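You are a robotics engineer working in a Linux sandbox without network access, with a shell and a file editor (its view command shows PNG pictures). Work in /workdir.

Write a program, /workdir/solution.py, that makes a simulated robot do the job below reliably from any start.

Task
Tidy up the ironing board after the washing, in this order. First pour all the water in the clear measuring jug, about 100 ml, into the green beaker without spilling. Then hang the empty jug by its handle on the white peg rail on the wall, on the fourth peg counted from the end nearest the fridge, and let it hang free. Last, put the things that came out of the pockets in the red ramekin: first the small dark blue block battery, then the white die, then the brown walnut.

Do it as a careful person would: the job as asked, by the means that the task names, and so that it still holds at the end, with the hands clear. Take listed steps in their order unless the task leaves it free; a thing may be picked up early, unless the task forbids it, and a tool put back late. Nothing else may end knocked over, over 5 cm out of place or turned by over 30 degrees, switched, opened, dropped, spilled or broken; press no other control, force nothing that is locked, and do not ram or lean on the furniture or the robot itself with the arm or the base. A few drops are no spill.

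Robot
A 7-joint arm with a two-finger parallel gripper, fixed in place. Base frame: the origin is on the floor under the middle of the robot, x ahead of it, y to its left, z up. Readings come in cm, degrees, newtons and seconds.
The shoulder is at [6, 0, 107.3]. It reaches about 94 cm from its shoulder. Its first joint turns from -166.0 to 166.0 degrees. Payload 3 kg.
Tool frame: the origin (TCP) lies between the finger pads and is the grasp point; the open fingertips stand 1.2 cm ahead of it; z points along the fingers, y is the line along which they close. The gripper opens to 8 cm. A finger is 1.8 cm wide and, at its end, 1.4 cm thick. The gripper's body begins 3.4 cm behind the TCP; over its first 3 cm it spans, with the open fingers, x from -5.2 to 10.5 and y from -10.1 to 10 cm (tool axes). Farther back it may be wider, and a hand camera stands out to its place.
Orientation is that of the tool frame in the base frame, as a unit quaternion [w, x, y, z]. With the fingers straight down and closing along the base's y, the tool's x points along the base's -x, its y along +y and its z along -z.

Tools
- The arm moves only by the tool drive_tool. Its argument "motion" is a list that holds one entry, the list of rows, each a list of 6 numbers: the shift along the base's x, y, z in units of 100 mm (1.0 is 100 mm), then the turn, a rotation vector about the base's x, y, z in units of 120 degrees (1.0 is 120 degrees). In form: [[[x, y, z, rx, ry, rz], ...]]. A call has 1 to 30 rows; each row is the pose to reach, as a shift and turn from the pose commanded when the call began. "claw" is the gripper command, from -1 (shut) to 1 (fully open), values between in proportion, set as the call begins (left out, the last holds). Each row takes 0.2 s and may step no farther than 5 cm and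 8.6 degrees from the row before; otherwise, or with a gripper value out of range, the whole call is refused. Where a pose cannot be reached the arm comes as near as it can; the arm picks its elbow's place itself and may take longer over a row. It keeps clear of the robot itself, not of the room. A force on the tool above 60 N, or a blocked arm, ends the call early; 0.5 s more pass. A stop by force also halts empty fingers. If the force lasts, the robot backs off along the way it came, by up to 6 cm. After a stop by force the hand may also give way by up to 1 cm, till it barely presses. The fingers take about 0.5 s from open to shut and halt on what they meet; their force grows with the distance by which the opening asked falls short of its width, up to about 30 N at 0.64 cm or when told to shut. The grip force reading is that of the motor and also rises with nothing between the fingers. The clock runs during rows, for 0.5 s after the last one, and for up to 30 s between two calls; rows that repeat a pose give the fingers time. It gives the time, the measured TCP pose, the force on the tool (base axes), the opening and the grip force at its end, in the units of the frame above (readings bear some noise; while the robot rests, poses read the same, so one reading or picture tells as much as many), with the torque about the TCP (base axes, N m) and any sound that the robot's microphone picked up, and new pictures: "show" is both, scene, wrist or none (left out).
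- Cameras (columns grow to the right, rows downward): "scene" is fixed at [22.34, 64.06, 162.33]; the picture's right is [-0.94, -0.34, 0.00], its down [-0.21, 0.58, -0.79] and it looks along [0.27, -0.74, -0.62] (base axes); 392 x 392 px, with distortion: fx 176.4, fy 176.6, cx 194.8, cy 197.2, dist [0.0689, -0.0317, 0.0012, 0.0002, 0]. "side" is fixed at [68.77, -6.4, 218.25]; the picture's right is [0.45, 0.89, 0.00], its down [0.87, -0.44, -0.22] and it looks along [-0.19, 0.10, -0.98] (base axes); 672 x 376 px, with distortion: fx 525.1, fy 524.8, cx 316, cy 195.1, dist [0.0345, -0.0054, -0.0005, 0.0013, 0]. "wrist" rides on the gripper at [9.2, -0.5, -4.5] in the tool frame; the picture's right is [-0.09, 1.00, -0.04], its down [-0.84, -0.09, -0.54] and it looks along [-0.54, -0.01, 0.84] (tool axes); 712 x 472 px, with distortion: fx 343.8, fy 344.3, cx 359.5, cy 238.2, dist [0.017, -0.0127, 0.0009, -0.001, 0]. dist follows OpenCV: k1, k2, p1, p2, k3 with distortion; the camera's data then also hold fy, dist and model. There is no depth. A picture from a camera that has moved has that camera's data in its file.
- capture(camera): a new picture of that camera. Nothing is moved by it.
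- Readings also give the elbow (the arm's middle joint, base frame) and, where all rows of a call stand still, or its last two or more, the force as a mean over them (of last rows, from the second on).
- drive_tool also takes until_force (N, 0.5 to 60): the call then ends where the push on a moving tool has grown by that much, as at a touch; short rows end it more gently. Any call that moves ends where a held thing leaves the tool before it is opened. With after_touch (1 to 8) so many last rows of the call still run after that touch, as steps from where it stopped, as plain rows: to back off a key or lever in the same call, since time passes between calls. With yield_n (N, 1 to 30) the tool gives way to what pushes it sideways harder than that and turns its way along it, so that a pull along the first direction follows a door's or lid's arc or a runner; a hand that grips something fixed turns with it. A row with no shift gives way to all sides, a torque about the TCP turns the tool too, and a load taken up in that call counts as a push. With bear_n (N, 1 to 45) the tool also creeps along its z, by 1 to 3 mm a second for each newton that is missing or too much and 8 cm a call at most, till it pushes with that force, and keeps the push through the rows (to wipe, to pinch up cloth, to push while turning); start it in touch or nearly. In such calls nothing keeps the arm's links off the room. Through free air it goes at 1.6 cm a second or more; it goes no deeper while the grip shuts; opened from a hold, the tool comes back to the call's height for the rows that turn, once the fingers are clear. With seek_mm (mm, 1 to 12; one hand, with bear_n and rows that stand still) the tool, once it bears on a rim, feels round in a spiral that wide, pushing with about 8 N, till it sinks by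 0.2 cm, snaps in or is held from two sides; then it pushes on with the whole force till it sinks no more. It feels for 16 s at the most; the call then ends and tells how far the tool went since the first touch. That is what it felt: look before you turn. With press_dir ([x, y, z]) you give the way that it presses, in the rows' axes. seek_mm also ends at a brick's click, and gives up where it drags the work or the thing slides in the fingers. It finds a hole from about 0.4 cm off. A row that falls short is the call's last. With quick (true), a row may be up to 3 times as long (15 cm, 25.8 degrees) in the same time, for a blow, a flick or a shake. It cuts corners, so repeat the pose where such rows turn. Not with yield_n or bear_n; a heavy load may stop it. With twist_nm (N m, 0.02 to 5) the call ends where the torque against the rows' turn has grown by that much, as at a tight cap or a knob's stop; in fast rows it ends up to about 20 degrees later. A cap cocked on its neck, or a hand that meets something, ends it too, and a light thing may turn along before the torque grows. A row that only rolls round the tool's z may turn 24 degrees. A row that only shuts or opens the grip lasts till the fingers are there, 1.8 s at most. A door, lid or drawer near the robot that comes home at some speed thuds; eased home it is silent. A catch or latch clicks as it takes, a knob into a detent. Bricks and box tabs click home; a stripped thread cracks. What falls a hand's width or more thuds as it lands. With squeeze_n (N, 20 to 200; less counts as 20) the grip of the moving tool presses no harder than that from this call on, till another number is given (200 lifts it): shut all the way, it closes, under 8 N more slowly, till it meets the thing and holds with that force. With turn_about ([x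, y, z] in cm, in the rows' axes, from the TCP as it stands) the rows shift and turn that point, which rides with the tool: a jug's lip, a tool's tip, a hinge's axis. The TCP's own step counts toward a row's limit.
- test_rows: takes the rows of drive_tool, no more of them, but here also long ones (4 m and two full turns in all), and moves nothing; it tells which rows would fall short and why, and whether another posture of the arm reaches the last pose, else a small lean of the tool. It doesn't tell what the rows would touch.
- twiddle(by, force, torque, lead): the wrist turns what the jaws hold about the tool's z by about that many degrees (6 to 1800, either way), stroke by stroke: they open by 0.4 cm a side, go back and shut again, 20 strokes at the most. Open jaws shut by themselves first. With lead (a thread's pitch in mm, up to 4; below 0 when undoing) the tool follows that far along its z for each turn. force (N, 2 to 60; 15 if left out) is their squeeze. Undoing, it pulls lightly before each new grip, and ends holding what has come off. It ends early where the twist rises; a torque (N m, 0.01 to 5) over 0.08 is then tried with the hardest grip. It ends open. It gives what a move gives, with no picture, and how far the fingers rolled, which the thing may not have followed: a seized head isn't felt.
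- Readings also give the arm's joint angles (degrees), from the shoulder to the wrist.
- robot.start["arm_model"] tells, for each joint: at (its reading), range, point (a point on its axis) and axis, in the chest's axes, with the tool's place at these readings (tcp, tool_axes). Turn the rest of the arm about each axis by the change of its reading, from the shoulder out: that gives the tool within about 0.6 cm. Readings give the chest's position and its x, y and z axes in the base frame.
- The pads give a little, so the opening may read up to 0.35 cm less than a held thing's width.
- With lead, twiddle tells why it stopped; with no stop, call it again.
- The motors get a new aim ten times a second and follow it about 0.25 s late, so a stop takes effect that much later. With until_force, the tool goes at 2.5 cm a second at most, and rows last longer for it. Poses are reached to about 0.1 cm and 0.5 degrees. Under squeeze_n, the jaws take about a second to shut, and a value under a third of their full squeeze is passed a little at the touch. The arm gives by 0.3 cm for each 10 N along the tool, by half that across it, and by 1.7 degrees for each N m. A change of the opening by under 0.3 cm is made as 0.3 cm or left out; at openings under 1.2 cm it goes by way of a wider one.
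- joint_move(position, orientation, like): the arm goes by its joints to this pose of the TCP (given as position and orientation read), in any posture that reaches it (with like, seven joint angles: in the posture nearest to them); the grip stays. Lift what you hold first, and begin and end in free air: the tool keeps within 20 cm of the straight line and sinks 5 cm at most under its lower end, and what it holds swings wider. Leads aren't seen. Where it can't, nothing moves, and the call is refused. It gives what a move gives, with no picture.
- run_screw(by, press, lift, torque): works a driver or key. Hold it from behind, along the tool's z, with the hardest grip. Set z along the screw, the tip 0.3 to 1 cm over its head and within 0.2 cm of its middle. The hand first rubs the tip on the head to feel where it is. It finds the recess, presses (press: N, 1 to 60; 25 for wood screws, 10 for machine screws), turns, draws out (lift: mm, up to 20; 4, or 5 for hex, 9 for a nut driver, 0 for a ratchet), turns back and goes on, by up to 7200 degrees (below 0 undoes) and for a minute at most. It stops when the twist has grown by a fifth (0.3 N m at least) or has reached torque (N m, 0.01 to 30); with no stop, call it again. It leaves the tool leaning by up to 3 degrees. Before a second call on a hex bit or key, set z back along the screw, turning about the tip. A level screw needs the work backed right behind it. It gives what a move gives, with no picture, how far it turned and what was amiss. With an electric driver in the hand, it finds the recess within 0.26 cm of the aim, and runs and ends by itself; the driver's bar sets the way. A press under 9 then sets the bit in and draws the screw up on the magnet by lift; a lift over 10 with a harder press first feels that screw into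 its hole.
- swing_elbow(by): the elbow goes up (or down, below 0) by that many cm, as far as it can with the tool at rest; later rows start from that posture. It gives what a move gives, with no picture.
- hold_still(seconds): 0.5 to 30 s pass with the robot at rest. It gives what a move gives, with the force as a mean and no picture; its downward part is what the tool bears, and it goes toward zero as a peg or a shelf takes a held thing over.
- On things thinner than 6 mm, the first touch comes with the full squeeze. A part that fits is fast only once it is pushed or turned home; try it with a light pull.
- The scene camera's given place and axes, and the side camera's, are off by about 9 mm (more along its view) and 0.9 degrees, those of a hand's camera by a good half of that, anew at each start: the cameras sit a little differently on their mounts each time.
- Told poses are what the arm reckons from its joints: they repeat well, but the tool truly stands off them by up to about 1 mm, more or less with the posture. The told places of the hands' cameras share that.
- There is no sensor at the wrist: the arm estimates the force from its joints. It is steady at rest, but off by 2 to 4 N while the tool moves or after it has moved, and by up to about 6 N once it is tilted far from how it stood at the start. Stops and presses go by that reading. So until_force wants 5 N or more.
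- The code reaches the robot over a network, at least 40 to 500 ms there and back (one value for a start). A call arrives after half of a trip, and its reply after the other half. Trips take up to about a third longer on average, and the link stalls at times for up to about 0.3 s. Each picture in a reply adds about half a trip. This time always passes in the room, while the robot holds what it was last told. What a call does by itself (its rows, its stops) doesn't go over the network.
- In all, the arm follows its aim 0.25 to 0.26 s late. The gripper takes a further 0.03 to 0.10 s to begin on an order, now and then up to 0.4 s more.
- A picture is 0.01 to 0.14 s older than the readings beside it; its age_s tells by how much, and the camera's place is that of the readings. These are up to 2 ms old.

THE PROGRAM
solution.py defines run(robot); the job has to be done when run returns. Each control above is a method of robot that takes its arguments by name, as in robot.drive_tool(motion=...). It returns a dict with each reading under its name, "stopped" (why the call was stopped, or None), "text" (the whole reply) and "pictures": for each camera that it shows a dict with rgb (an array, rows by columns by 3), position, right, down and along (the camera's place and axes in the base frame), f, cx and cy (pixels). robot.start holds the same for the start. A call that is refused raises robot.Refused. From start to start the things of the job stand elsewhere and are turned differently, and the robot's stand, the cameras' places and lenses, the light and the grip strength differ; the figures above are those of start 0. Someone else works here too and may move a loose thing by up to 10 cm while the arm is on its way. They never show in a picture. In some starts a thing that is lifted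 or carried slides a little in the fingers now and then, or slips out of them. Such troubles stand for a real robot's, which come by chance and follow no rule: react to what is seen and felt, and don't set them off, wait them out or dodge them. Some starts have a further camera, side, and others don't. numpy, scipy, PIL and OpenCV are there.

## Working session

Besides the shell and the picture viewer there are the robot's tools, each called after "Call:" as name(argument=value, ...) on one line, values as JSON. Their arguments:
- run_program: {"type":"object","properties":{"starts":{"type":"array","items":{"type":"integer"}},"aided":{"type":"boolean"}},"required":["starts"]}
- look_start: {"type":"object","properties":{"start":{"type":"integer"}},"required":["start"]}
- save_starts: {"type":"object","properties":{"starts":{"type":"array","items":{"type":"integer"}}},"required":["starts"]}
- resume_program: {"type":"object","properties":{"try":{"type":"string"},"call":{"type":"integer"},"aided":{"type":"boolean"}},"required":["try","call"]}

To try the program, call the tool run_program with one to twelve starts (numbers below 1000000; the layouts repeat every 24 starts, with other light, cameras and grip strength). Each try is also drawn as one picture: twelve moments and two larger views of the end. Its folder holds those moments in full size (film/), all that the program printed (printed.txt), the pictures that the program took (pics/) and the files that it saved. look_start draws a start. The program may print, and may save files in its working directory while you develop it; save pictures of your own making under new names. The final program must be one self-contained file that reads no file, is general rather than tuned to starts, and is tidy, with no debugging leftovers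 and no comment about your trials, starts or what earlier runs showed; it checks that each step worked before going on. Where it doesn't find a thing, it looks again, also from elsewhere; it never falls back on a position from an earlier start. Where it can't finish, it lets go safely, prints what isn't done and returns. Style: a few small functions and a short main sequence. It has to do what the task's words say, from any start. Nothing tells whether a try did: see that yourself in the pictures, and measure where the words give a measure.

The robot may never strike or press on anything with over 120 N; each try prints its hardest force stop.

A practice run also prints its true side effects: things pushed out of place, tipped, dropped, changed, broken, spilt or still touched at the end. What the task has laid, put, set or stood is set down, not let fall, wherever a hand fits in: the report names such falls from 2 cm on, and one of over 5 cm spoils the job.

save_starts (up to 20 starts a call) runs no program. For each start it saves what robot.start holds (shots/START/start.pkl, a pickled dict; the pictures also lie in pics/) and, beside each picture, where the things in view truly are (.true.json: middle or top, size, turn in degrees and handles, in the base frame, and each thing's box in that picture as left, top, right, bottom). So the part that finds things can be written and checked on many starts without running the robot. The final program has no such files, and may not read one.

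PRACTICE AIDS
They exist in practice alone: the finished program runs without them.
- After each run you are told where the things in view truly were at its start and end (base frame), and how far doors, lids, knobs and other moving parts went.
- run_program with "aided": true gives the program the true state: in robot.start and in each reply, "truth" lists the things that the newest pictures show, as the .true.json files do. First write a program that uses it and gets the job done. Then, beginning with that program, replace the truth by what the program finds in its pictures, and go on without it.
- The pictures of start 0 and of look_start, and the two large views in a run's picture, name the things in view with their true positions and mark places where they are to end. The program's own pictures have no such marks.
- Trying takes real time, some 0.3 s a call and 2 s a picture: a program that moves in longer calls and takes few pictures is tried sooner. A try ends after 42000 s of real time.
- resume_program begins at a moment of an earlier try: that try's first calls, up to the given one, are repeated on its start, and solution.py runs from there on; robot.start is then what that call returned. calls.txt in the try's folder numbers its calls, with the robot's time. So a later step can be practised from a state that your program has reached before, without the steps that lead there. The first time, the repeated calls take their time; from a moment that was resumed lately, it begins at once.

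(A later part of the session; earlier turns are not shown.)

```bash
cd /workdir; mkdir -p tmp; cat > tmp/tab.py <<'E'
import json,pickle,glob,numpy as np,cv2
def truth(i):
    T={}
    for f in glob.glob(f'shots/{i}/pics/*.true.json'):
        for t in json.load(open(f))['things']: T[t['name']]=t
    return T
if __name__=='__main__':
  for n in ['measuring jug','picnic beaker','ramekin','nine volt battery','die','walnut']:
    print(n)
    for i in range(26):
        t=truth(i).get(n)
        print(i, None if t is None else [t[k] for k in t if k not in('name','box')])
  names=set()
  for i in range(40):
    names|=set(truth(i))
    s=pickle.load(open(f'shots/{i}/start.pkl','rb'))
    print(i,s['position'],s['orientation'],s['joint angles'],s['chest position'],{k:(v['position'].tolist(),v['f'],v['rgb'].shape[:2]) for k,v in s['pictures'].items()})
  print(names)
E
python3 tmp/tab.py
cat > tmp/mont.py <<'E'
import pickle,numpy as np,cv2
for cam,nc,n in (('wrist',3,12),('scene',4,12),('side',3,12)):
  for b in range(2):
    ims=[]
    for i in range(b*n,b*n+n):
        s=pickle.load(open(f'shots/{i}/start.pkl','rb'))
        im=s['pictures'][cam]['rgb'][:,:,::-1].copy()
        cv2.putText(im,str(i),(5,25),0,0.9,(0,255,255),2); ims.append(im)
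    cv2.imwrite(f'tmp/m_{cam}{b}.png',np.vstack([np.hstack(ims[k:k+nc]) for k in range(0,n,nc)]))
E
python3 tmp/mont.py
```

```text
measuring jug
0 [[73.6, 7.0, 95.0], [17.3, 12.0, 14.5], 41.0, 0, [87.7, 102.2], [[79.7, 12.2, 95.7]]]
1 [[29.9, 37.3, 94.2], [17.3, 12.0, 14.5], 104.0, 0, [86.9, 101.4], [[27.9, 45.1, 94.9]]]
2 [[9.4, 35.4, 94.8], [17.3, 12.0, 14.5], 100.0, 0, [87.5, 102.0], [[8.0, 43.3, 95.5]]]
3 [[40.5, 36.9, 94.7], [17.3, 12.0, 14.5], 81.0, 0, [87.5, 102.0], [[41.7, 44.9, 95.4]]]
4 [[39.4, 57.5, 95.1], [17.3, 12.0, 14.5], -62.0, 0, [87.8, 102.3], [[43.2, 50.4, 95.8]]]
5 [[64.9, 39.8, 95.5], [17.3, 12.0, 14.5], 88.0, 0, [88.3, 102.8], [[65.2, 47.8, 96.2]]]
6 [[-0.6, 60.2, 94.7], [17.3, 12.0, 14.5], -158.0, 0, [87.5, 102.0], [[-8.1, 57.1, 95.5]]]
7 [[39.0, 50.9, 94.7], [17.3, 12.0, 14.5], 83.0, 0, [87.4, 101.9], [[40.0, 58.8, 95.4]]]
8 [[49.2, 42.6, 95.8], [17.3, 12.0, 14.5], -3.0, 0, [88.6, 103.1], [[57.2, 42.3, 96.5]]]
9 [[39.0, 48.6, 96.1], [17.3, 12.0, 14.5], 180.0, 0, [88.9, 103.4], [[31.0, 48.6, 96.8]]]
10 [[51.5, 34.7, 94.3], [17.3, 12.0, 14.5], 33.0, 0, [87.1, 101.6], [[58.3, 39.1, 95.1]]]
11 [[28.7, 39.0, 95.3], [17.3, 12.0, 14.5], 6.0, 0, [88.0, 102.5], [[36.7, 39.9, 96.0]]]
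12 [[56.8, 49.1, 95.0], [17.3, 12.0, 14.5], -34.0, 0, [87.8, 102.3], [[63.5, 44.7, 95.8]]]
13 [[23.9, 47.7, 95.9], [17.3, 12.0, 14.5], -112.0, 0, [88.7, 103.2], [[20.9, 40.2, 96.6]]]
14 [[9.2, 36.2, 96.1], [17.3, 12.0, 14.5], -155.0, 0, [88.8, 103.3], [[1.9, 32.8, 96.8]]]
15 [[29.9, 47.8, 95.3], [17.3, 12.0, 14.5], -39.0, 0, [88.0, 102.5], [[36.1, 42.7, 96.0]]]
16 [[54.1, 36.5, 96.1], [17.3, 12.0, 14.5], -159.0, 0, [88.9, 103.4], [[46.6, 33.7, 96.8]]]
17 [[45.1, 39.0, 94.9], [17.3, 12.0, 14.5], 44.0, 0, [87.7, 102.2], [[50.9, 44.6, 95.7]]]
18 [[46.4, 36.4, 94.2], [17.3, 12.0, 14.5], -166.0, 0, [86.9, 101.4], [[38.6, 34.4, 94.9]]]
19 [[23.9, 45.5, 95.1], [17.3, 12.0, 14.5], -171.0, 0, [87.8, 102.3], [[15.9, 44.2, 95.8]]]
20 [[51.9, 31.8, 95.0], [17.3, 12.0, 14.5], -150.0, 0, [87.8, 102.3], [[44.9, 27.7, 95.7]]]
21 [[41.2, 30.7, 94.7], [17.3, 12.0, 14.5], -13.0, 0, [87.4, 101.9], [[49.0, 28.9, 95.4]]]
22 [[32.5, 58.3, 95.2], [17.3, 12.0, 14.5], -44.0, 0, [87.9, 102.4], [[38.3, 52.7, 95.9]]]
23 [[54.5, 44.3, 95.2], [17.3, 12.0, 14.5], 6.0, 0, [88.0, 102.5], [[62.4, 45.2, 96.0]]]
24 [[73.6, 7.0, 95.0], [17.3, 12.0, 14.5], 41.0, 0, [87.7, 102.2], [[79.7, 12.2, 95.7]]]
25 [[29.9, 37.3, 94.2], [17.3, 12.0, 14.5], 104.0, 0, [86.9, 101.4], [[27.9, 45.1, 94.9]]]
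picnic beaker
0 [[35.5, 44.3, 92.5], [7.0, 7.2, 9.5], 8.0, 0, [87.7, 97.2]]
1 [[27.0, 59.9, 91.7], [7.0, 7.2, 9.5], -92.0, 0, [86.9, 96.5]]
2 [[9.7, 61.8, 92.3], [7.0, 7.2, 9.5], 26.0, 0, [87.5, 97.1]]
3 [[11.3, 29.7, 92.2], [7.0, 7.2, 9.5], 59.0, 0, [87.5, 97.0]]
4 [[29.7, 33.5, 92.6], [7.0, 7.2, 9.5], -38.0, 0, [87.8, 97.4]]
5 [[34.7, 60.2, 93.0], [7.0, 7.2, 9.5], 166.0, 0, [88.3, 97.8]]
6 [[-0.5, 44.0, 92.3], [7.0, 7.2, 9.5], -20.0, 0, [87.5, 97.0]]
7 [[17.9, 33.2, 92.2], [7.0, 7.2, 9.5], -116.0, 0, [87.4, 96.9]]
8 [[31.4, 37.9, 93.3], [7.0, 7.2, 9.5], -107.0, 0, [88.6, 98.1]]
9 [[17.0, 37.4, 93.6], [7.0, 7.2, 9.5], -99.0, 0, [88.9, 98.4]]
10 [[19.2, 58.0, 91.9], [7.0, 7.2, 9.5], -114.0, 0, [87.1, 96.6]]
11 [[5.5, 42.9, 92.8], [7.0, 7.2, 9.5], 124.0, 0, [88.0, 97.6]]
12 [[35.5, 26.0, 92.6], [7.0, 7.2, 9.5], -170.0, 0, [87.8, 97.3]]
13 [[12.8, 70.5, 93.4], [7.0, 7.2, 9.5], 143.0, 0, [88.7, 98.2]]
14 [[3.8, 54.5, 93.6], [7.0, 7.2, 9.5], 127.0, 0, [88.8, 98.3]]
15 [[6.7, 52.4, 92.8], [7.0, 7.2, 9.5], 147.0, 0, [88.0, 97.6]]
16 [[23.0, 24.5, 93.6], [7.0, 7.2, 9.5], 19.0, 0, [88.9, 98.4]]
17 [[13.0, 57.5, 92.5], [7.0, 7.2, 9.5], 145.0, 0, [87.7, 97.2]]
18 [[33.7, 60.4, 91.7], [7.0, 7.2, 9.5], -58.0, 0, [86.9, 96.5]]
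19 [[24.9, 60.0, 92.6], [7.0, 7.2, 9.5], -131.0, 0, [87.8, 97.3]]
20 [[25.3, 44.8, 92.5], [7.0, 7.2, 9.5], 126.0, 0, [87.8, 97.3]]
21 [[13.2, 52.8, 92.2], [7.0, 7.2, 9.5], -36.0, 0, [87.4, 97.0]]
22 [[0.7, 68.8, 92.7], [7.0, 7.2, 9.5], -11.0, 0, [87.9, 97.5]]
23 [[32.9, 50.2, 92.7], [7.0, 7.2, 9.5], 119.0, 0, [88.0, 97.5]]
24 [[35.5, 44.3, 92.5], [7.0, 7.2, 9.5], 8.0, 0, [87.7, 97.2]]
25 [[27.0, 59.9, 91.7], [7.0, 7.2, 9.5], -92.0, 0, [86.9, 96.5]]
ramekin
0 [[65.6, -9.7, 89.8], [8.6, 8.6, 4.2], 5.0, 0, [87.7, 92.0]]
1 [[64.4, 38.0, 89.1], [8.6, 8.6, 4.2], -49.0, 0, [86.9, 91.2]]
2 [[43.9, 44.7, 89.7], [8.6, 8.6, 4.2], 37.0, 0, [87.5, 91.8]]
3 [[55.2, 46.1, 89.6], [8.6, 8.6, 4.2], 66.0, 0, [87.5, 91.7]]
4 [[58.2, 30.8, 90.0], [8.6, 8.6, 4.2], 22.0, 0, [87.8, 92.1]]
5 [[65.3, 8.0, 90.4], [8.6, 8.6, 4.2], 33.0, 0, [88.3, 92.5]]
6 [[29.7, 40.9, 89.6], [8.6, 8.6, 4.2], 82.0, 0, [87.5, 91.7]]
7 [[67.3, 51.2, 89.5], [8.6, 8.6, 4.2], -7.0, 0, [87.4, 91.7]]
8 [[65.6, 36.0, 90.7], [8.6, 8.6, 4.2], -95.0, 0, [88.6, 92.8]]
9 [[68.2, 59.2, 91.0], [8.6, 8.6, 4.2], 46.0, 0, [88.9, 93.1]]
10 [[65.0, 25.8, 89.2], [8.6, 8.6, 4.2], 75.0, 0, [87.1, 91.3]]
11 [[43.5, 41.2, 90.2], [8.6, 8.6, 4.2], -96.0, 0, [88.0, 92.3]]
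12 [[77.7, 40.5, 89.9], [8.6, 8.6, 4.2], -109.0, 0, [87.8, 92.0]]
13 [[45.4, 27.3, 90.8], [8.6, 8.6, 4.2], 31.0, 0, [88.7, 92.9]]
14 [[58.7, 40.1, 90.9], [8.6, 8.6, 4.2], 124.0, 0, [88.8, 93.1]]
15 [[57.6, 35.6, 90.2], [8.6, 8.6, 4.2], -5.0, 0, [88.0, 92.3]]
16 [[62.7, 54.8, 91.0], [8.6, 8.6, 4.2], -174.0, 0, [88.9, 93.1]]
17 [[56.0, 61.6, 89.8], [8.6, 8.6, 4.2], 162.0, 0, [87.7, 91.9]]
18 [[70.0, 41.5, 89.1], [8.6, 8.6, 4.2], 109.0, 0, [86.9, 91.2]]
19 [[47.4, 45.0, 89.9], [8.6, 8.6, 4.2], -15.0, 0, [87.8, 92.1]]
20 [[56.6, 8.5, 89.9], [8.6, 8.6, 4.2], -78.0, 0, [87.8, 92.0]]
21 [[57.8, 39.3, 89.6], [8.6, 8.6, 4.2], 49.0, 0, [87.4, 91.7]]
22 [[37.2, 29.4, 90.1], [8.6, 8.6, 4.2], -26.0, 0, [87.9, 92.2]]
23 [[84.3, 30.7, 90.1], [8.6, 8.6, 4.2], 80.0, 0, [88.0, 92.2]]
24 [[65.6, -9.7, 89.8], [8.6, 8.6, 4.2], 5.0, 0, [87.7, 92.0]]
25 [[64.4, 38.0, 89.1], [8.6, 8.6, 4.2], -49.0, 0, [86.9, 91.2]]
nine volt battery
0 [[47.3, 4.0, 89.0], [4.8, 1.7, 2.6], -20.0, 0, [87.7, 90.3]]
1 [[75.8, 32.7, 88.2], [4.8, 1.7, 2.6], 72.0, 0, [86.9, 89.5]]
2 [[34.2, 58.5, 88.8], [4.8, 1.7, 2.6], -102.0, 0, [87.5, 90.1]]
3 [[64.8, 29.7, 88.8], [4.8, 1.7, 2.6], 155.0, 0, [87.5, 90.1]]
4 [[58.0, 38.2, 89.1], [4.8, 1.7, 2.6], -39.0, 0, [87.8, 90.4]]
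5 [[53.1, 12.2, 89.6], [4.8, 1.7, 2.6], 84.0, 0, [88.3, 90.9]]
6 [[22.9, 62.5, 88.8], [4.8, 1.7, 2.6], 10.0, 0, [87.5, 90.1]]
7 [[48.1, 35.5, 88.7], [4.8, 1.7, 2.6], 114.0, 0, [87.4, 90.0]]
8 [[69.0, 54.1, 89.9], [4.8, 1.7, 2.6], -168.0, 0, [88.6, 91.2]]
9 [[58.7, 54.0, 90.2], [4.8, 1.7, 2.6], -91.0, 0, [88.9, 91.5]]
10 [[47.7, 14.8, 88.4], [4.8, 1.7, 2.6], 53.0, 0, [87.1, 89.7]]
11 [[66.3, 35.8, 89.3], [4.8, 1.7, 2.6], 103.0, 0, [88.0, 90.6]]
12 [[75.7, 25.8, 89.1], [4.8, 1.7, 2.6], 27.0, 0, [87.8, 90.4]]
13 [[55.6, 41.0, 90.0], [4.8, 1.7, 2.6], 80.0, 0, [88.7, 91.3]]
14 [[34.1, 35.9, 90.1], [4.8, 1.7, 2.6], 33.0, 0, [88.8, 91.4]]
15 [[66.9, 28.4, 89.3], [4.8, 1.7, 2.6], -71.0, 0, [88.0, 90.6]]
16 [[55.0, 23.0, 90.2], [4.8, 1.7, 2.6], -90.0, 0, [88.9, 91.5]]
17 [[60.4, 36.7, 89.0], [4.8, 1.7, 2.6], 128.0, 0, [87.7, 90.3]]
18 [[53.9, 59.1, 88.2], [4.8, 1.7, 2.6], 98.0, 0, [86.9, 89.5]]
19 [[24.0, 32.5, 89.1], [4.8, 1.7, 2.6], -36.0, 0, [87.8, 90.4]]
20 [[43.9, 18.0, 89.1], [4.8, 1.7, 2.6], 121.0, 0, [87.8, 90.4]]
21 [[60.8, 25.0, 88.7], [4.8, 1.7, 2.6], -58.0, 0, [87.4, 90.0]]
22 [[8.3, 52.2, 89.2], [4.8, 1.7, 2.6], -42.0, 0, [87.9, 90.5]]
23 [[52.5, 34.0, 89.3], [4.8, 1.7, 2.6], -79.0, 0, [88.0, 90.6]]
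24 [[47.3, 4.0, 89.0], [4.8, 1.7, 2.6], -20.0, 0, [87.7, 90.3]]
25 [[75.8, 32.7, 88.2], [4.8, 1.7, 2.6], 72.0, 0, [86.9, 89.5]]
die
0 [[55.6, 21.8, 88.7], [1.9, 1.9, 1.9], 73.0, 0, [87.7, 89.6]]
1 [[58.7, 55.2, 87.9], [1.9, 1.9, 1.9], 146.0, 0, [86.9, 88.9]]
2 [[43.5, 65.4, 88.5], [1.8, 1.8, 1.8], -152.0, 0, [87.5, 89.4]]
3 [[45.0, 24.2, 88.3], [1.7, 1.7, 1.7], -163.0, 0, [87.5, 89.2]]
4 [[55.7, 57.6, 88.7], [1.8, 1.8, 1.8], -35.0, 0, [87.8, 89.6]]
5 [[49.2, 21.4, 89.2], [1.8, 1.8, 1.8], 0.0, 0, [88.3, 90.1]]
6 [[13.8, 67.6, 88.4], [1.8, 1.8, 1.8], -140.0, 0, [87.5, 89.3]]
7 [[57.9, 45.8, 88.3], [1.7, 1.7, 1.7], -65.0, 0, [87.4, 89.1]]
8 [[50.2, 58.0, 89.5], [1.9, 1.9, 1.9], -67.0, 0, [88.6, 90.5]]
9 [[78.8, 40.1, 89.7], [1.7, 1.7, 1.7], -60.0, 0, [88.9, 90.6]]
10 [[61.2, 50.0, 88.0], [1.7, 1.7, 1.7], -129.0, 0, [87.1, 88.8]]
11 [[44.3, 50.9, 88.9], [1.7, 1.7, 1.7], 81.0, 0, [88.0, 89.8]]
12 [[74.5, 53.0, 88.7], [1.8, 1.8, 1.8], 93.0, 0, [87.8, 89.6]]
13 [[50.6, 33.3, 89.5], [1.7, 1.7, 1.7], -22.0, 0, [88.7, 90.4]]
14 [[42.5, 55.9, 89.7], [1.7, 1.7, 1.7], 170.0, 0, [88.8, 90.5]]
15 [[28.1, 34.2, 89.0], [1.8, 1.8, 1.8], 146.0, 0, [88.0, 89.9]]
16 [[77.0, 30.6, 89.8], [1.8, 1.8, 1.8], -30.0, 0, [88.9, 90.7]]
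17 [[64.5, 65.0, 88.7], [1.9, 1.9, 1.9], -116.0, 0, [87.7, 89.6]]
18 [[67.5, 33.4, 87.8], [1.7, 1.7, 1.7], 162.0, 0, [86.9, 88.6]]
19 [[54.0, 33.7, 88.7], [1.7, 1.7, 1.7], 73.0, 0, [87.8, 89.5]]
20 [[79.1, 17.8, 88.6], [1.8, 1.8, 1.8], 95.0, 0, [87.8, 89.5]]
21 [[50.6, 47.7, 88.4], [1.9, 1.9, 1.9], 134.0, 0, [87.4, 89.3]]
22 [[31.9, 72.2, 88.9], [1.9, 1.9, 1.9], 20.0, 0, [87.9, 89.9]]
23 [[52.9, 58.1, 88.8], [1.7, 1.7, 1.7], -44.0, 0, [88.0, 89.6]]
24 [[55.6, 21.7, 88.7], [1.9, 1.9, 1.9], 73.0, 0, [87.7, 89.6]]
25 [[58.7, 55.2, 87.9], [1.9, 1.9, 1.9], 146.0, 0, [86.9, 88.9]]
walnut
0 [[61.2, -19.5, 89.2], [3.8, 3.1, 3.0], 111.0, 0, [87.7, 90.7]]
1 [[74.0, 45.0, 88.4], [3.8, 3.1, 3.0], -41.0, 0, [86.9, 89.9]]
2 [[41.6, 34.8, 89.0], [3.8, 3.1, 3.0], -38.0, 0, [87.5, 90.5]]
3 [[77.7, 21.1, 89.0], [3.8, 3.1, 3.0], -52.0, 0, [87.5, 90.5]]
4 [[68.0, 30.4, 89.3], [3.8, 3.1, 3.0], 78.0, 0, [87.8, 90.8]]
5 [[77.5, 24.3, 89.8], [3.8, 3.1, 3.0], -65.0, 0, [88.3, 91.3]]
6 [[51.4, 40.1, 89.0], [3.8, 3.1, 3.0], 166.0, 0, [87.5, 90.5]]
7 [[68.1, 32.0, 88.9], [3.8, 3.1, 3.0], -131.0, 0, [87.4, 90.4]]
8 [[60.6, 47.6, 90.1], [3.8, 3.1, 3.0], 132.0, 0, [88.6, 91.6]]
9 [[66.3, 39.7, 90.4], [3.8, 3.1, 3.0], -174.0, 0, [88.9, 91.9]]
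10 [[79.9, 26.9, 88.6], [3.8, 3.1, 3.0], 77.0, 0, [87.1, 90.1]]
11 [[59.0, 28.6, 89.5], [3.8, 3.1, 3.0], -9.0, 0, [88.0, 91.0]]
12 [[83.2, 21.7, 89.3], [3.8, 3.1, 3.0], -65.0, 0, [87.8, 90.8]]
13 [[55.7, 27.8, 90.2], [3.8, 3.1, 3.0], -128.0, 0, [88.7, 91.7]]
14 [[60.8, 31.9, 90.3], [3.8, 3.1, 3.0], -43.0, 0, [88.8, 91.8]]
15 [[63.7, 56.9, 89.5], [3.8, 3.1, 3.0], -115.0, 0, [88.0, 91.0]]
16 [[76.0, 34.9, 90.4], [3.8, 3.1, 3.0], 104.0, 0, [88.9, 91.9]]
17 [[75.4, 42.5, 89.2], [3.8, 3.1, 3.0], 104.0, 0, [87.7, 90.7]]
18 [[79.5, 28.9, 88.4], [3.8, 3.1, 3.0], 88.0, 0, [86.9, 89.9]]
19 [[51.8, 50.4, 89.3], [3.8, 3.1, 3.0], 33.0, 0, [87.8, 90.8]]
20 [[66.1, 16.3, 89.3], [3.8, 3.1, 3.0], 171.0, 0, [87.8, 90.8]]
21 [[66.1, 21.4, 88.9], [3.8, 3.1, 3.0], -52.0, 0, [87.4, 90.4]]
22 [[39.4, 36.8, 89.4], [3.8, 3.1, 3.0], -62.0, 0, [87.9, 90.9]]
23 [[70.9, 38.7, 89.5], [3.8, 3.1, 3.0], 32.0, 0, [88.0, 91.0]]
24 [[61.2, -19.5, 89.2], [3.8, 3.1, 3.0], 111.0, 0, [87.7, 90.7]]
25 [[74.0, 45.0, 88.4], [3.8, 3.1, 3.0], -41.0, 0, [86.9, 89.9]]
0 [33.22, -4.82, 151.59] [0.0, -0.001, 1.0, 0.0] [1.1, -20.6, -6.0, 66.7, -2.9, 133.7, -6.6] [-0.01, -0.0, 107.31] {'scene': ([22.34, 64.06, 162.33], 176.4, (392, 392)), 'wrist': ([24.06, -5.27, 155.9], 343.8, (472, 712)), 'side': ([68.77, -6.4, 218.25], 525.1, (376, 672))}
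1 [8.84, 32.27, 150.91] [0.0, -0.001, 1.0, 0.002] [61.5, -15.1, 15.2, 62.7, 5.2, 131.5, 79.6] [0.01, -0.01, 107.3] {'scene': ([40.12, -48.79, 161.94], 166.2, (392, 392)), 'wrist': ([-0.4, 32.14, 155.29], 326.8, (472, 712)), 'side': ([24.56, 26.98, 219.12], 492.3, (376, 672))}
2 [12.08, 31.33, 151.38] [0.0, 0.001, 1.0, -0.001] [70.1, -13.7, 5.9, 60.8, 1.9, 132.9, 77.3] [-0.0, -0.0, 107.31] {'scene': ([40.05, -63.78, 162.55], 173.5, (392, 392)), 'wrist': ([2.86, 32.01, 155.75], 359.7, (472, 712)), 'side': ([18.33, 61.77, 217.24], 503.5, (376, 672))}
3 [17.03, 28.98, 151.29] [0.0, 0.0, 1.0, 0.0] [50.6, -16.1, 11.5, 63.0, 4.3, 132.7, 64.6] [-0.0, -0.01, 107.29] {'scene': ([39.73, -48.89, 162.29], 172.1, (392, 392)), 'wrist': ([8.68, 28.93, 155.59], 283.7, (472, 712)), 'side': ([42.8, 43.57, 224.96], 497.9, (376, 672))}
4 [30.24, 14.43, 151.71] [0.0, -0.001, 1.0, 0.0] [30.1, -19.1, 0.3, 65.2, 0.2, 133.9, 30.5] [0.01, 0.0, 107.31] {'scene': ([39.83, -63.77, 146.93], 188.3, (392, 392)), 'wrist': ([21.35, 14.62, 156.07], 292.5, (472, 712)), 'side': ([40.87, 54.62, 216.69], 525.1, (376, 672))}
5 [33.52, -0.89, 152.13] [0.0, 0.001, 1.0, 0.0] [3.1, -19.3, -2.7, 64.3, -1.2, 134.9, -0.3] [-0.01, 0.01, 107.3] {'scene': ([22.73, -63.99, 163.36], 189.8, (392, 392)), 'wrist': ([24.91, -1.24, 156.44], 347.9, (472, 712)), 'side': ([24.78, 36.53, 218.32], 504.6, (376, 672))}
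6 [14.56, 30.26, 151.37] [0.0, 0.0, 1.0, 0.0] [68.7, -14.6, 3.5, 61.9, 1.2, 132.7, 72.9] [-0.0, 0.0, 107.3] {'scene': ([40.03, -48.81, 162.44], 215.8, (392, 392)), 'wrist': ([5.83, 30.31, 155.46], 322.3, (472, 712)), 'side': ([34.27, 49.67, 218.1], 519.9, (376, 672))}
7 [3.96, 33.39, 151.26] [0.0, 0.0, 1.0, 0.0] [61.6, -12.4, 22.1, 58.4, 6.4, 133.0, 87.6] [-0.01, -0.01, 107.29] {'scene': ([40.23, -63.77, 146.54], 160.6, (392, 392)), 'wrist': ([-5.01, 33.41, 155.56], 331.1, (472, 712)), 'side': ([9.04, 56.86, 213.46], 519.9, (376, 672))}
8 [20.53, 26.61, 152.4] [0.0, 0.001, 1.0, 0.0] [44.6, -14.2, 10.7, 58.3, 3.8, 135.6, 57.7] [-0.01, 0.01, 107.3] {'scene': ([22.32, -48.88, 163.45], 181.2, (392, 392)), 'wrist': ([11.02, 26.21, 157.03], 301.7, (472, 712)), 'side': ([33.97, 40.37, 218.27], 498.5, (376, 672))}
9 [26.2, 21.1, 152.7] [0.0, 0.001, 1.0, -0.001] [39.0, -15.0, 4.5, 58.6, 1.6, 136.4, 44.6] [0.01, -0.0, 107.29] {'scene': ([22.55, -63.94, 163.81], 193.8, (392, 392)), 'wrist': ([16.85, 20.94, 157.38], 276.2, (472, 712)), 'side': ([46.25, 14.4, 218.16], 514.7, (376, 672))}
10 [32.72, 7.53, 150.91] [0.0, 0.0, 1.0, 0.0] [6.9, -21.7, 4.7, 69.3, 2.3, 132.3, 12.9] [0.0, -0.0, 107.29] {'scene': ([5.63, 64.27, 161.65], 160.5, (392, 392)), 'wrist': ([23.46, 7.65, 155.32], 332.3, (472, 712)), 'side': ([28.44, 60.58, 220.97], 350.6, (376, 672))}
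11 [11.21, 31.64, 151.9] [0.0, 0.0, 1.0, 0.0] [71.6, -12.1, 6.2, 57.8, 1.8, 134.2, 78.9] [-0.0, -0.0, 107.29] {'scene': ([40.06, -63.85, 162.88], 146.5, (392, 392)), 'wrist': ([2.61, 31.26, 156.29], 297.8, (472, 712)), 'side': ([62.97, 31.05, 216.31], 451.8, (376, 672))}
12 [33.43, -3.59, 151.6] [-0.001, 0.0, 1.0, 0.0] [-6.6, -20.2, -0.5, 66.5, -0.2, 133.7, -7.2] [0.01, 0.01, 107.32] {'scene': ([40.1, -63.76, 146.94], 194.4, (392, 392)), 'wrist': ([24.58, -3.14, 156.17], 341.0, (472, 712)), 'side': ([65.81, 15.22, 220.15], 346.0, (376, 672))}
13 [31.78, 10.98, 152.51] [0.0, 0.001, 1.0, 0.0] [19.3, -17.5, 2.1, 61.6, 1.0, 135.9, 22.1] [0.03, 0.01, 107.3] {'scene': ([39.91, -63.73, 147.92], 195.5, (392, 392)), 'wrist': ([23.06, 10.72, 156.6], 280.6, (472, 712)), 'side': ([63.58, 32.37, 213.36], 509.6, (376, 672))}
14 [28.37, 17.97, 152.64] [0.0, 0.0, 1.0, 0.0] [26.3, -16.2, 7.4, 59.8, 3.0, 136.2, 35.5] [-0.0, 0.0, 107.28] {'scene': ([39.94, -48.77, 147.87], 172.8, (392, 392)), 'wrist': ([19.41, 17.53, 156.73], 310.2, (472, 712)), 'side': ([24.32, 44.94, 221.2], 514.7, (376, 672))}
15 [-1.08, 33.6, 151.87] [0.0, 0.0, 1.0, -0.001] [90.2, -7.5, 9.2, 52.6, 1.7, 134.8, 100.5] [0.0, 0.0, 107.32] {'scene': ([39.97, -48.75, 147.18], 196.0, (392, 392)), 'wrist': ([-9.92, 33.38, 156.51], 305.0, (472, 712)), 'side': ([47.52, 36.7, 222.48], 514.7, (376, 672))}
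16 [26.51, 20.54, 152.77] [0.0, 0.0, 1.0, 0.001] [41.5, -15.2, 2.1, 58.7, 0.8, 136.4, 44.2] [0.0, 0.02, 107.3] {'scene': ([40.3, -63.76, 148.27], 150.9, (392, 392)), 'wrist': ([17.71, 20.59, 156.96], 294.1, (472, 712)), 'side': ([44.18, 8.58, 216.57], 520.7, (376, 672))}
17 [16.94, 29.01, 151.57] [0.0, 0.001, 1.0, 0.0] [65.6, -14.9, 2.4, 61.7, 0.8, 133.2, 68.5] [-0.02, -0.01, 107.3] {'scene': ([22.37, -48.89, 162.58], 205.6, (392, 392)), 'wrist': ([8.5, 28.72, 155.88], 342.9, (472, 712)), 'side': ([31.93, 18.9, 217.36], 474.0, (376, 672))}
18 [23.42, 24.07, 150.8] [0.0, 0.0, 1.0, 0.0] [44.0, -18.9, 5.8, 67.2, 2.5, 131.6, 51.2] [0.0, -0.0, 107.3] {'scene': ([5.36, -48.95, 161.72], 180.6, (392, 392)), 'wrist': ([14.95, 23.44, 155.1], 279.0, (472, 712)), 'side': ([59.81, 28.77, 219.36], 359.0, (376, 672))}
19 [29.1, 16.76, 151.65] [0.0, 0.0, 1.0, 0.0] [26.5, -18.9, 5.3, 65.1, 2.4, 133.7, 33.2] [-0.0, 0.01, 107.31] {'scene': ([5.34, -63.83, 146.85], 187.7, (392, 392)), 'wrist': ([19.85, 16.46, 155.87], 298.3, (472, 712)), 'side': ([46.4, 37.21, 214.51], 530.3, (376, 672))}
20 [33.51, 2.34, 151.62] [0.0, 0.0, 1.0, 0.0] [1.5, -20.3, 1.8, 66.6, 0.9, 133.8, 3.8] [0.01, 0.01, 107.3] {'scene': ([22.24, 64.04, 162.36], 130.6, (392, 392)), 'wrist': ([24.52, 2.47, 156.16], 359.1, (472, 712)), 'side': ([69.37, 3.95, 218.11], 519.9, (376, 672))}
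21 [29.43, 16.16, 151.31] [0.0, 0.0, 1.0, 0.0] [32.1, -19.7, 1.4, 66.8, 0.7, 132.8, 33.8] [0.01, -0.01, 107.31] {'scene': ([40.2, -48.85, 162.33], 182.5, (392, 392)), 'wrist': ([20.47, 15.82, 155.69], 342.6, (472, 712)), 'side': ([66.7, 46.81, 214.24], 488.8, (376, 672))}
22 [57.24, 2.79, 130.57] [0.0, 0.001, 1.0, 0.0] [-3.1, -5.8, 5.7, 90.5, 0.6, 95.2, 2.8] [-0.01, 0.01, 107.3] {'scene': ([5.56, 64.62, 162.27], 168.7, (392, 392)), 'wrist': ([48.93, 2.36, 134.63], 282.9, (472, 712)), 'side': ([67.42, 32.88, 218.01], 530.3, (376, 672))}
23 [23.01, 24.45, 151.82] [0.0, 0.0, 1.0, 0.0] [38.7, -16.7, 9.9, 62.3, 3.9, 134.1, 50.9] [0.0, -0.01, 107.3] {'scene': ([5.31, -48.87, 162.87], 214.8, (392, 392)), 'wrist': ([14.42, 24.67, 156.16], 312.5, (472, 712)), 'side': ([52.9, 46.74, 219.71], 514.7, (376, 672))}
24 [33.14, 5.35, 151.55] [0.0, 0.0, 1.0, 0.0] [8.4, -20.3, 1.5, 66.7, 0.7, 133.6, 10.3] [0.04, 0.01, 107.31] {'scene': ([5.83, 49.42, 162.35], 142.1, (392, 392)), 'wrist': ([24.15, 5.47, 156.24], 301.6, (472, 712)), 'side': ([56.32, 17.82, 222.0], 514.7, (376, 672))}
25 [5.94, 33.04, 150.8] [0.0, -0.001, 1.0, 0.0] [60.8, -14.3, 19.5, 61.7, 6.4, 131.7, 83.9] [-0.01, -0.02, 107.29] {'scene': ([40.0, -48.81, 161.89], 209.9, (392, 392)), 'wrist': ([-2.76, 33.51, 155.23], 307.5, (472, 712)), 'side': ([43.79, 8.77, 217.02], 472.3, (376, 672))}
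26 [-2.88, 33.49, 151.39] [0.0, 0.0, 1.0, 0.0] [116.2, -8.5, -8.7, 55.1, -1.8, 133.3, 106.3] [-0.01, -0.0, 107.29] {'scene': ([40.04, -48.9, 162.3], 148.8, (392, 392)), 'wrist': ([-11.35, 33.58, 155.45], 295.8, (472, 712)), 'side': ([21.75, 49.65, 219.0], 514.7, (376, 672))}
27 [18.11, 28.24, 151.3] [0.0, 0.0, 1.0, 0.0] [48.9, -16.4, 11.0, 63.4, 4.3, 132.7, 62.3] [0.01, 0.01, 107.29] {'scene': ([40.2, -48.85, 162.35], 186.8, (392, 392)), 'wrist': ([8.75, 28.82, 155.94], 319.8, (472, 712)), 'side': ([65.81, 52.51, 220.63], 530.3, (376, 672))}
28 [28.44, 17.82, 151.7] [0.0, 0.0, 1.0, 0.0] [30.8, -18.6, 4.4, 64.7, 1.9, 133.7, 36.2] [0.01, -0.0, 107.31] {'scene': ([5.68, -48.96, 146.96], 174.6, (392, 392)), 'wrist': ([19.6, 18.26, 156.14], 329.4, (472, 712)), 'side': ([17.91, 42.1, 214.17], 514.7, (376, 672))}
29 [33.28, -4.14, 152.14] [0.0, 0.0, 1.0, 0.0] [-8.6, -19.1, 0.0, 64.2, 0.1, 134.9, -8.6] [0.01, 0.03, 107.32] {'scene': ([39.74, -63.77, 147.44], 155.2, (392, 392)), 'wrist': ([23.71, -3.6, 156.85], 276.0, (472, 712)), 'side': ([52.7, 32.84, 220.5], 514.7, (376, 672))}
30 [19.12, 27.56, 151.39] [0.001, 0.0, 1.0, 0.0] [64.2, -16.2, 0.2, 63.4, 0.0, 132.7, 64.5] [-0.01, 0.0, 107.29] {'scene': ([39.45, -49.02, 162.29], 171.6, (392, 392)), 'wrist': ([10.18, 27.92, 156.06], 354.2, (472, 712)), 'side': ([25.48, 56.46, 218.08], 514.7, (376, 672))}
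31 [19.94, 27.06, 151.26] [0.0, 0.0, 1.0, 0.0] [60.3, -16.6, 1.5, 64.1, 0.6, 132.5, 62.1] [0.01, 0.01, 107.29] {'scene': ([39.66, -63.79, 162.58], 170.3, (392, 392)), 'wrist': ([10.65, 27.33, 155.96], 270.7, (472, 712)), 'side': ([44.87, 47.36, 216.97], 519.9, (376, 672))}
32 [6.29, 32.98, 152.43] [-0.001, 0.0, 1.0, 0.001] [47.2, -10.7, 30.2, 52.7, 7.9, 136.3, 82.8] [0.02, 0.0, 107.3] {'scene': ([21.8, -48.88, 163.39], 158.3, (392, 392)), 'wrist': ([-2.36, 33.02, 157.04], 350.2, (472, 712)), 'side': ([8.42, 50.62, 216.91], 509.6, (376, 672))}
33 [28.97, 16.93, 152.7] [0.0, 0.001, 1.0, -0.001] [29.6, -16.1, 4.0, 59.7, 1.6, 136.4, 34.7] [0.01, 0.01, 107.3] {'scene': ([22.59, -63.87, 148.17], 164.4, (392, 392)), 'wrist': ([19.92, 16.99, 157.11], 303.8, (472, 712)), 'side': ([25.45, 33.22, 219.87], 494.4, (376, 672))}
34 [33.61, 1.04, 150.93] [-0.001, -0.001, 1.0, 0.0] [1.8, -21.7, 0.2, 69.5, 0.1, 132.3, 2.0] [0.01, -0.01, 107.31] {'scene': ([5.73, 64.36, 161.66], 120.3, (392, 392)), 'wrist': ([24.54, 1.54, 155.44], 356.6, (472, 712)), 'side': ([45.74, 51.44, 224.0], 430.0, (376, 672))}
35 [1.36, 33.58, 151.89] [-0.001, 0.0, 1.0, 0.0] [70.5, -9.3, 20.5, 54.0, 4.6, 134.6, 94.0] [0.0, 0.01, 107.3] {'scene': ([39.84, -63.74, 147.28], 194.4, (392, 392)), 'wrist': ([-6.96, 32.98, 156.07], 325.3, (472, 712)), 'side': ([38.31, 10.59, 217.84], 465.3, (376, 672))}
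36 [25.17, 22.23, 151.6] [0.0, 0.0, 1.0, 0.0] [36.1, -17.8, 7.6, 64.0, 3.3, 133.6, 45.6] [0.01, 0.01, 107.31] {'scene': ([40.11, -63.78, 146.84], 169.7, (392, 392)), 'wrist': ([16.65, 22.5, 155.83], 299.3, (472, 712)), 'side': ([25.52, 28.86, 216.37], 525.1, (376, 672))}
37 [27.18, 19.72, 152.51] [0.0, 0.0, 1.0, 0.0] [41.5, -16.0, 0.9, 60.2, 0.3, 135.7, 42.6] [0.01, 0.01, 107.31] {'scene': ([22.31, -63.77, 163.86], 170.9, (392, 392)), 'wrist': ([18.41, 19.73, 156.96], 333.6, (472, 712)), 'side': ([63.63, 38.38, 213.95], 519.9, (376, 672))}
38 [16.0, 29.49, 152.66] [-0.001, 0.0, 1.0, 0.0] [60.8, -11.7, 7.1, 55.3, 2.2, 136.3, 69.3] [-0.01, 0.0, 107.31] {'scene': ([39.75, -48.93, 163.57], 167.9, (392, 392)), 'wrist': ([7.27, 29.35, 156.81], 346.3, (472, 712)), 'side': ([39.09, 39.37, 221.26], 525.1, (376, 672))}
39 [29.45, 16.17, 151.88] [0.0, 0.0, 1.0, 0.0] [34.6, -18.3, 0.0, 64.1, 0.0, 134.2, 34.6] [-0.0, -0.0, 107.29] {'scene': ([39.72, -63.83, 163.04], 165.5, (392, 392)), 'wrist': ([20.67, 16.09, 156.4], 325.7, (472, 712)), 'side': ([27.15, 31.62, 221.88], 519.9, (376, 672))}
{'picnic beaker', 'ramekin', 'walnut', 'die', 'nine volt battery', 'measuring jug'}
```

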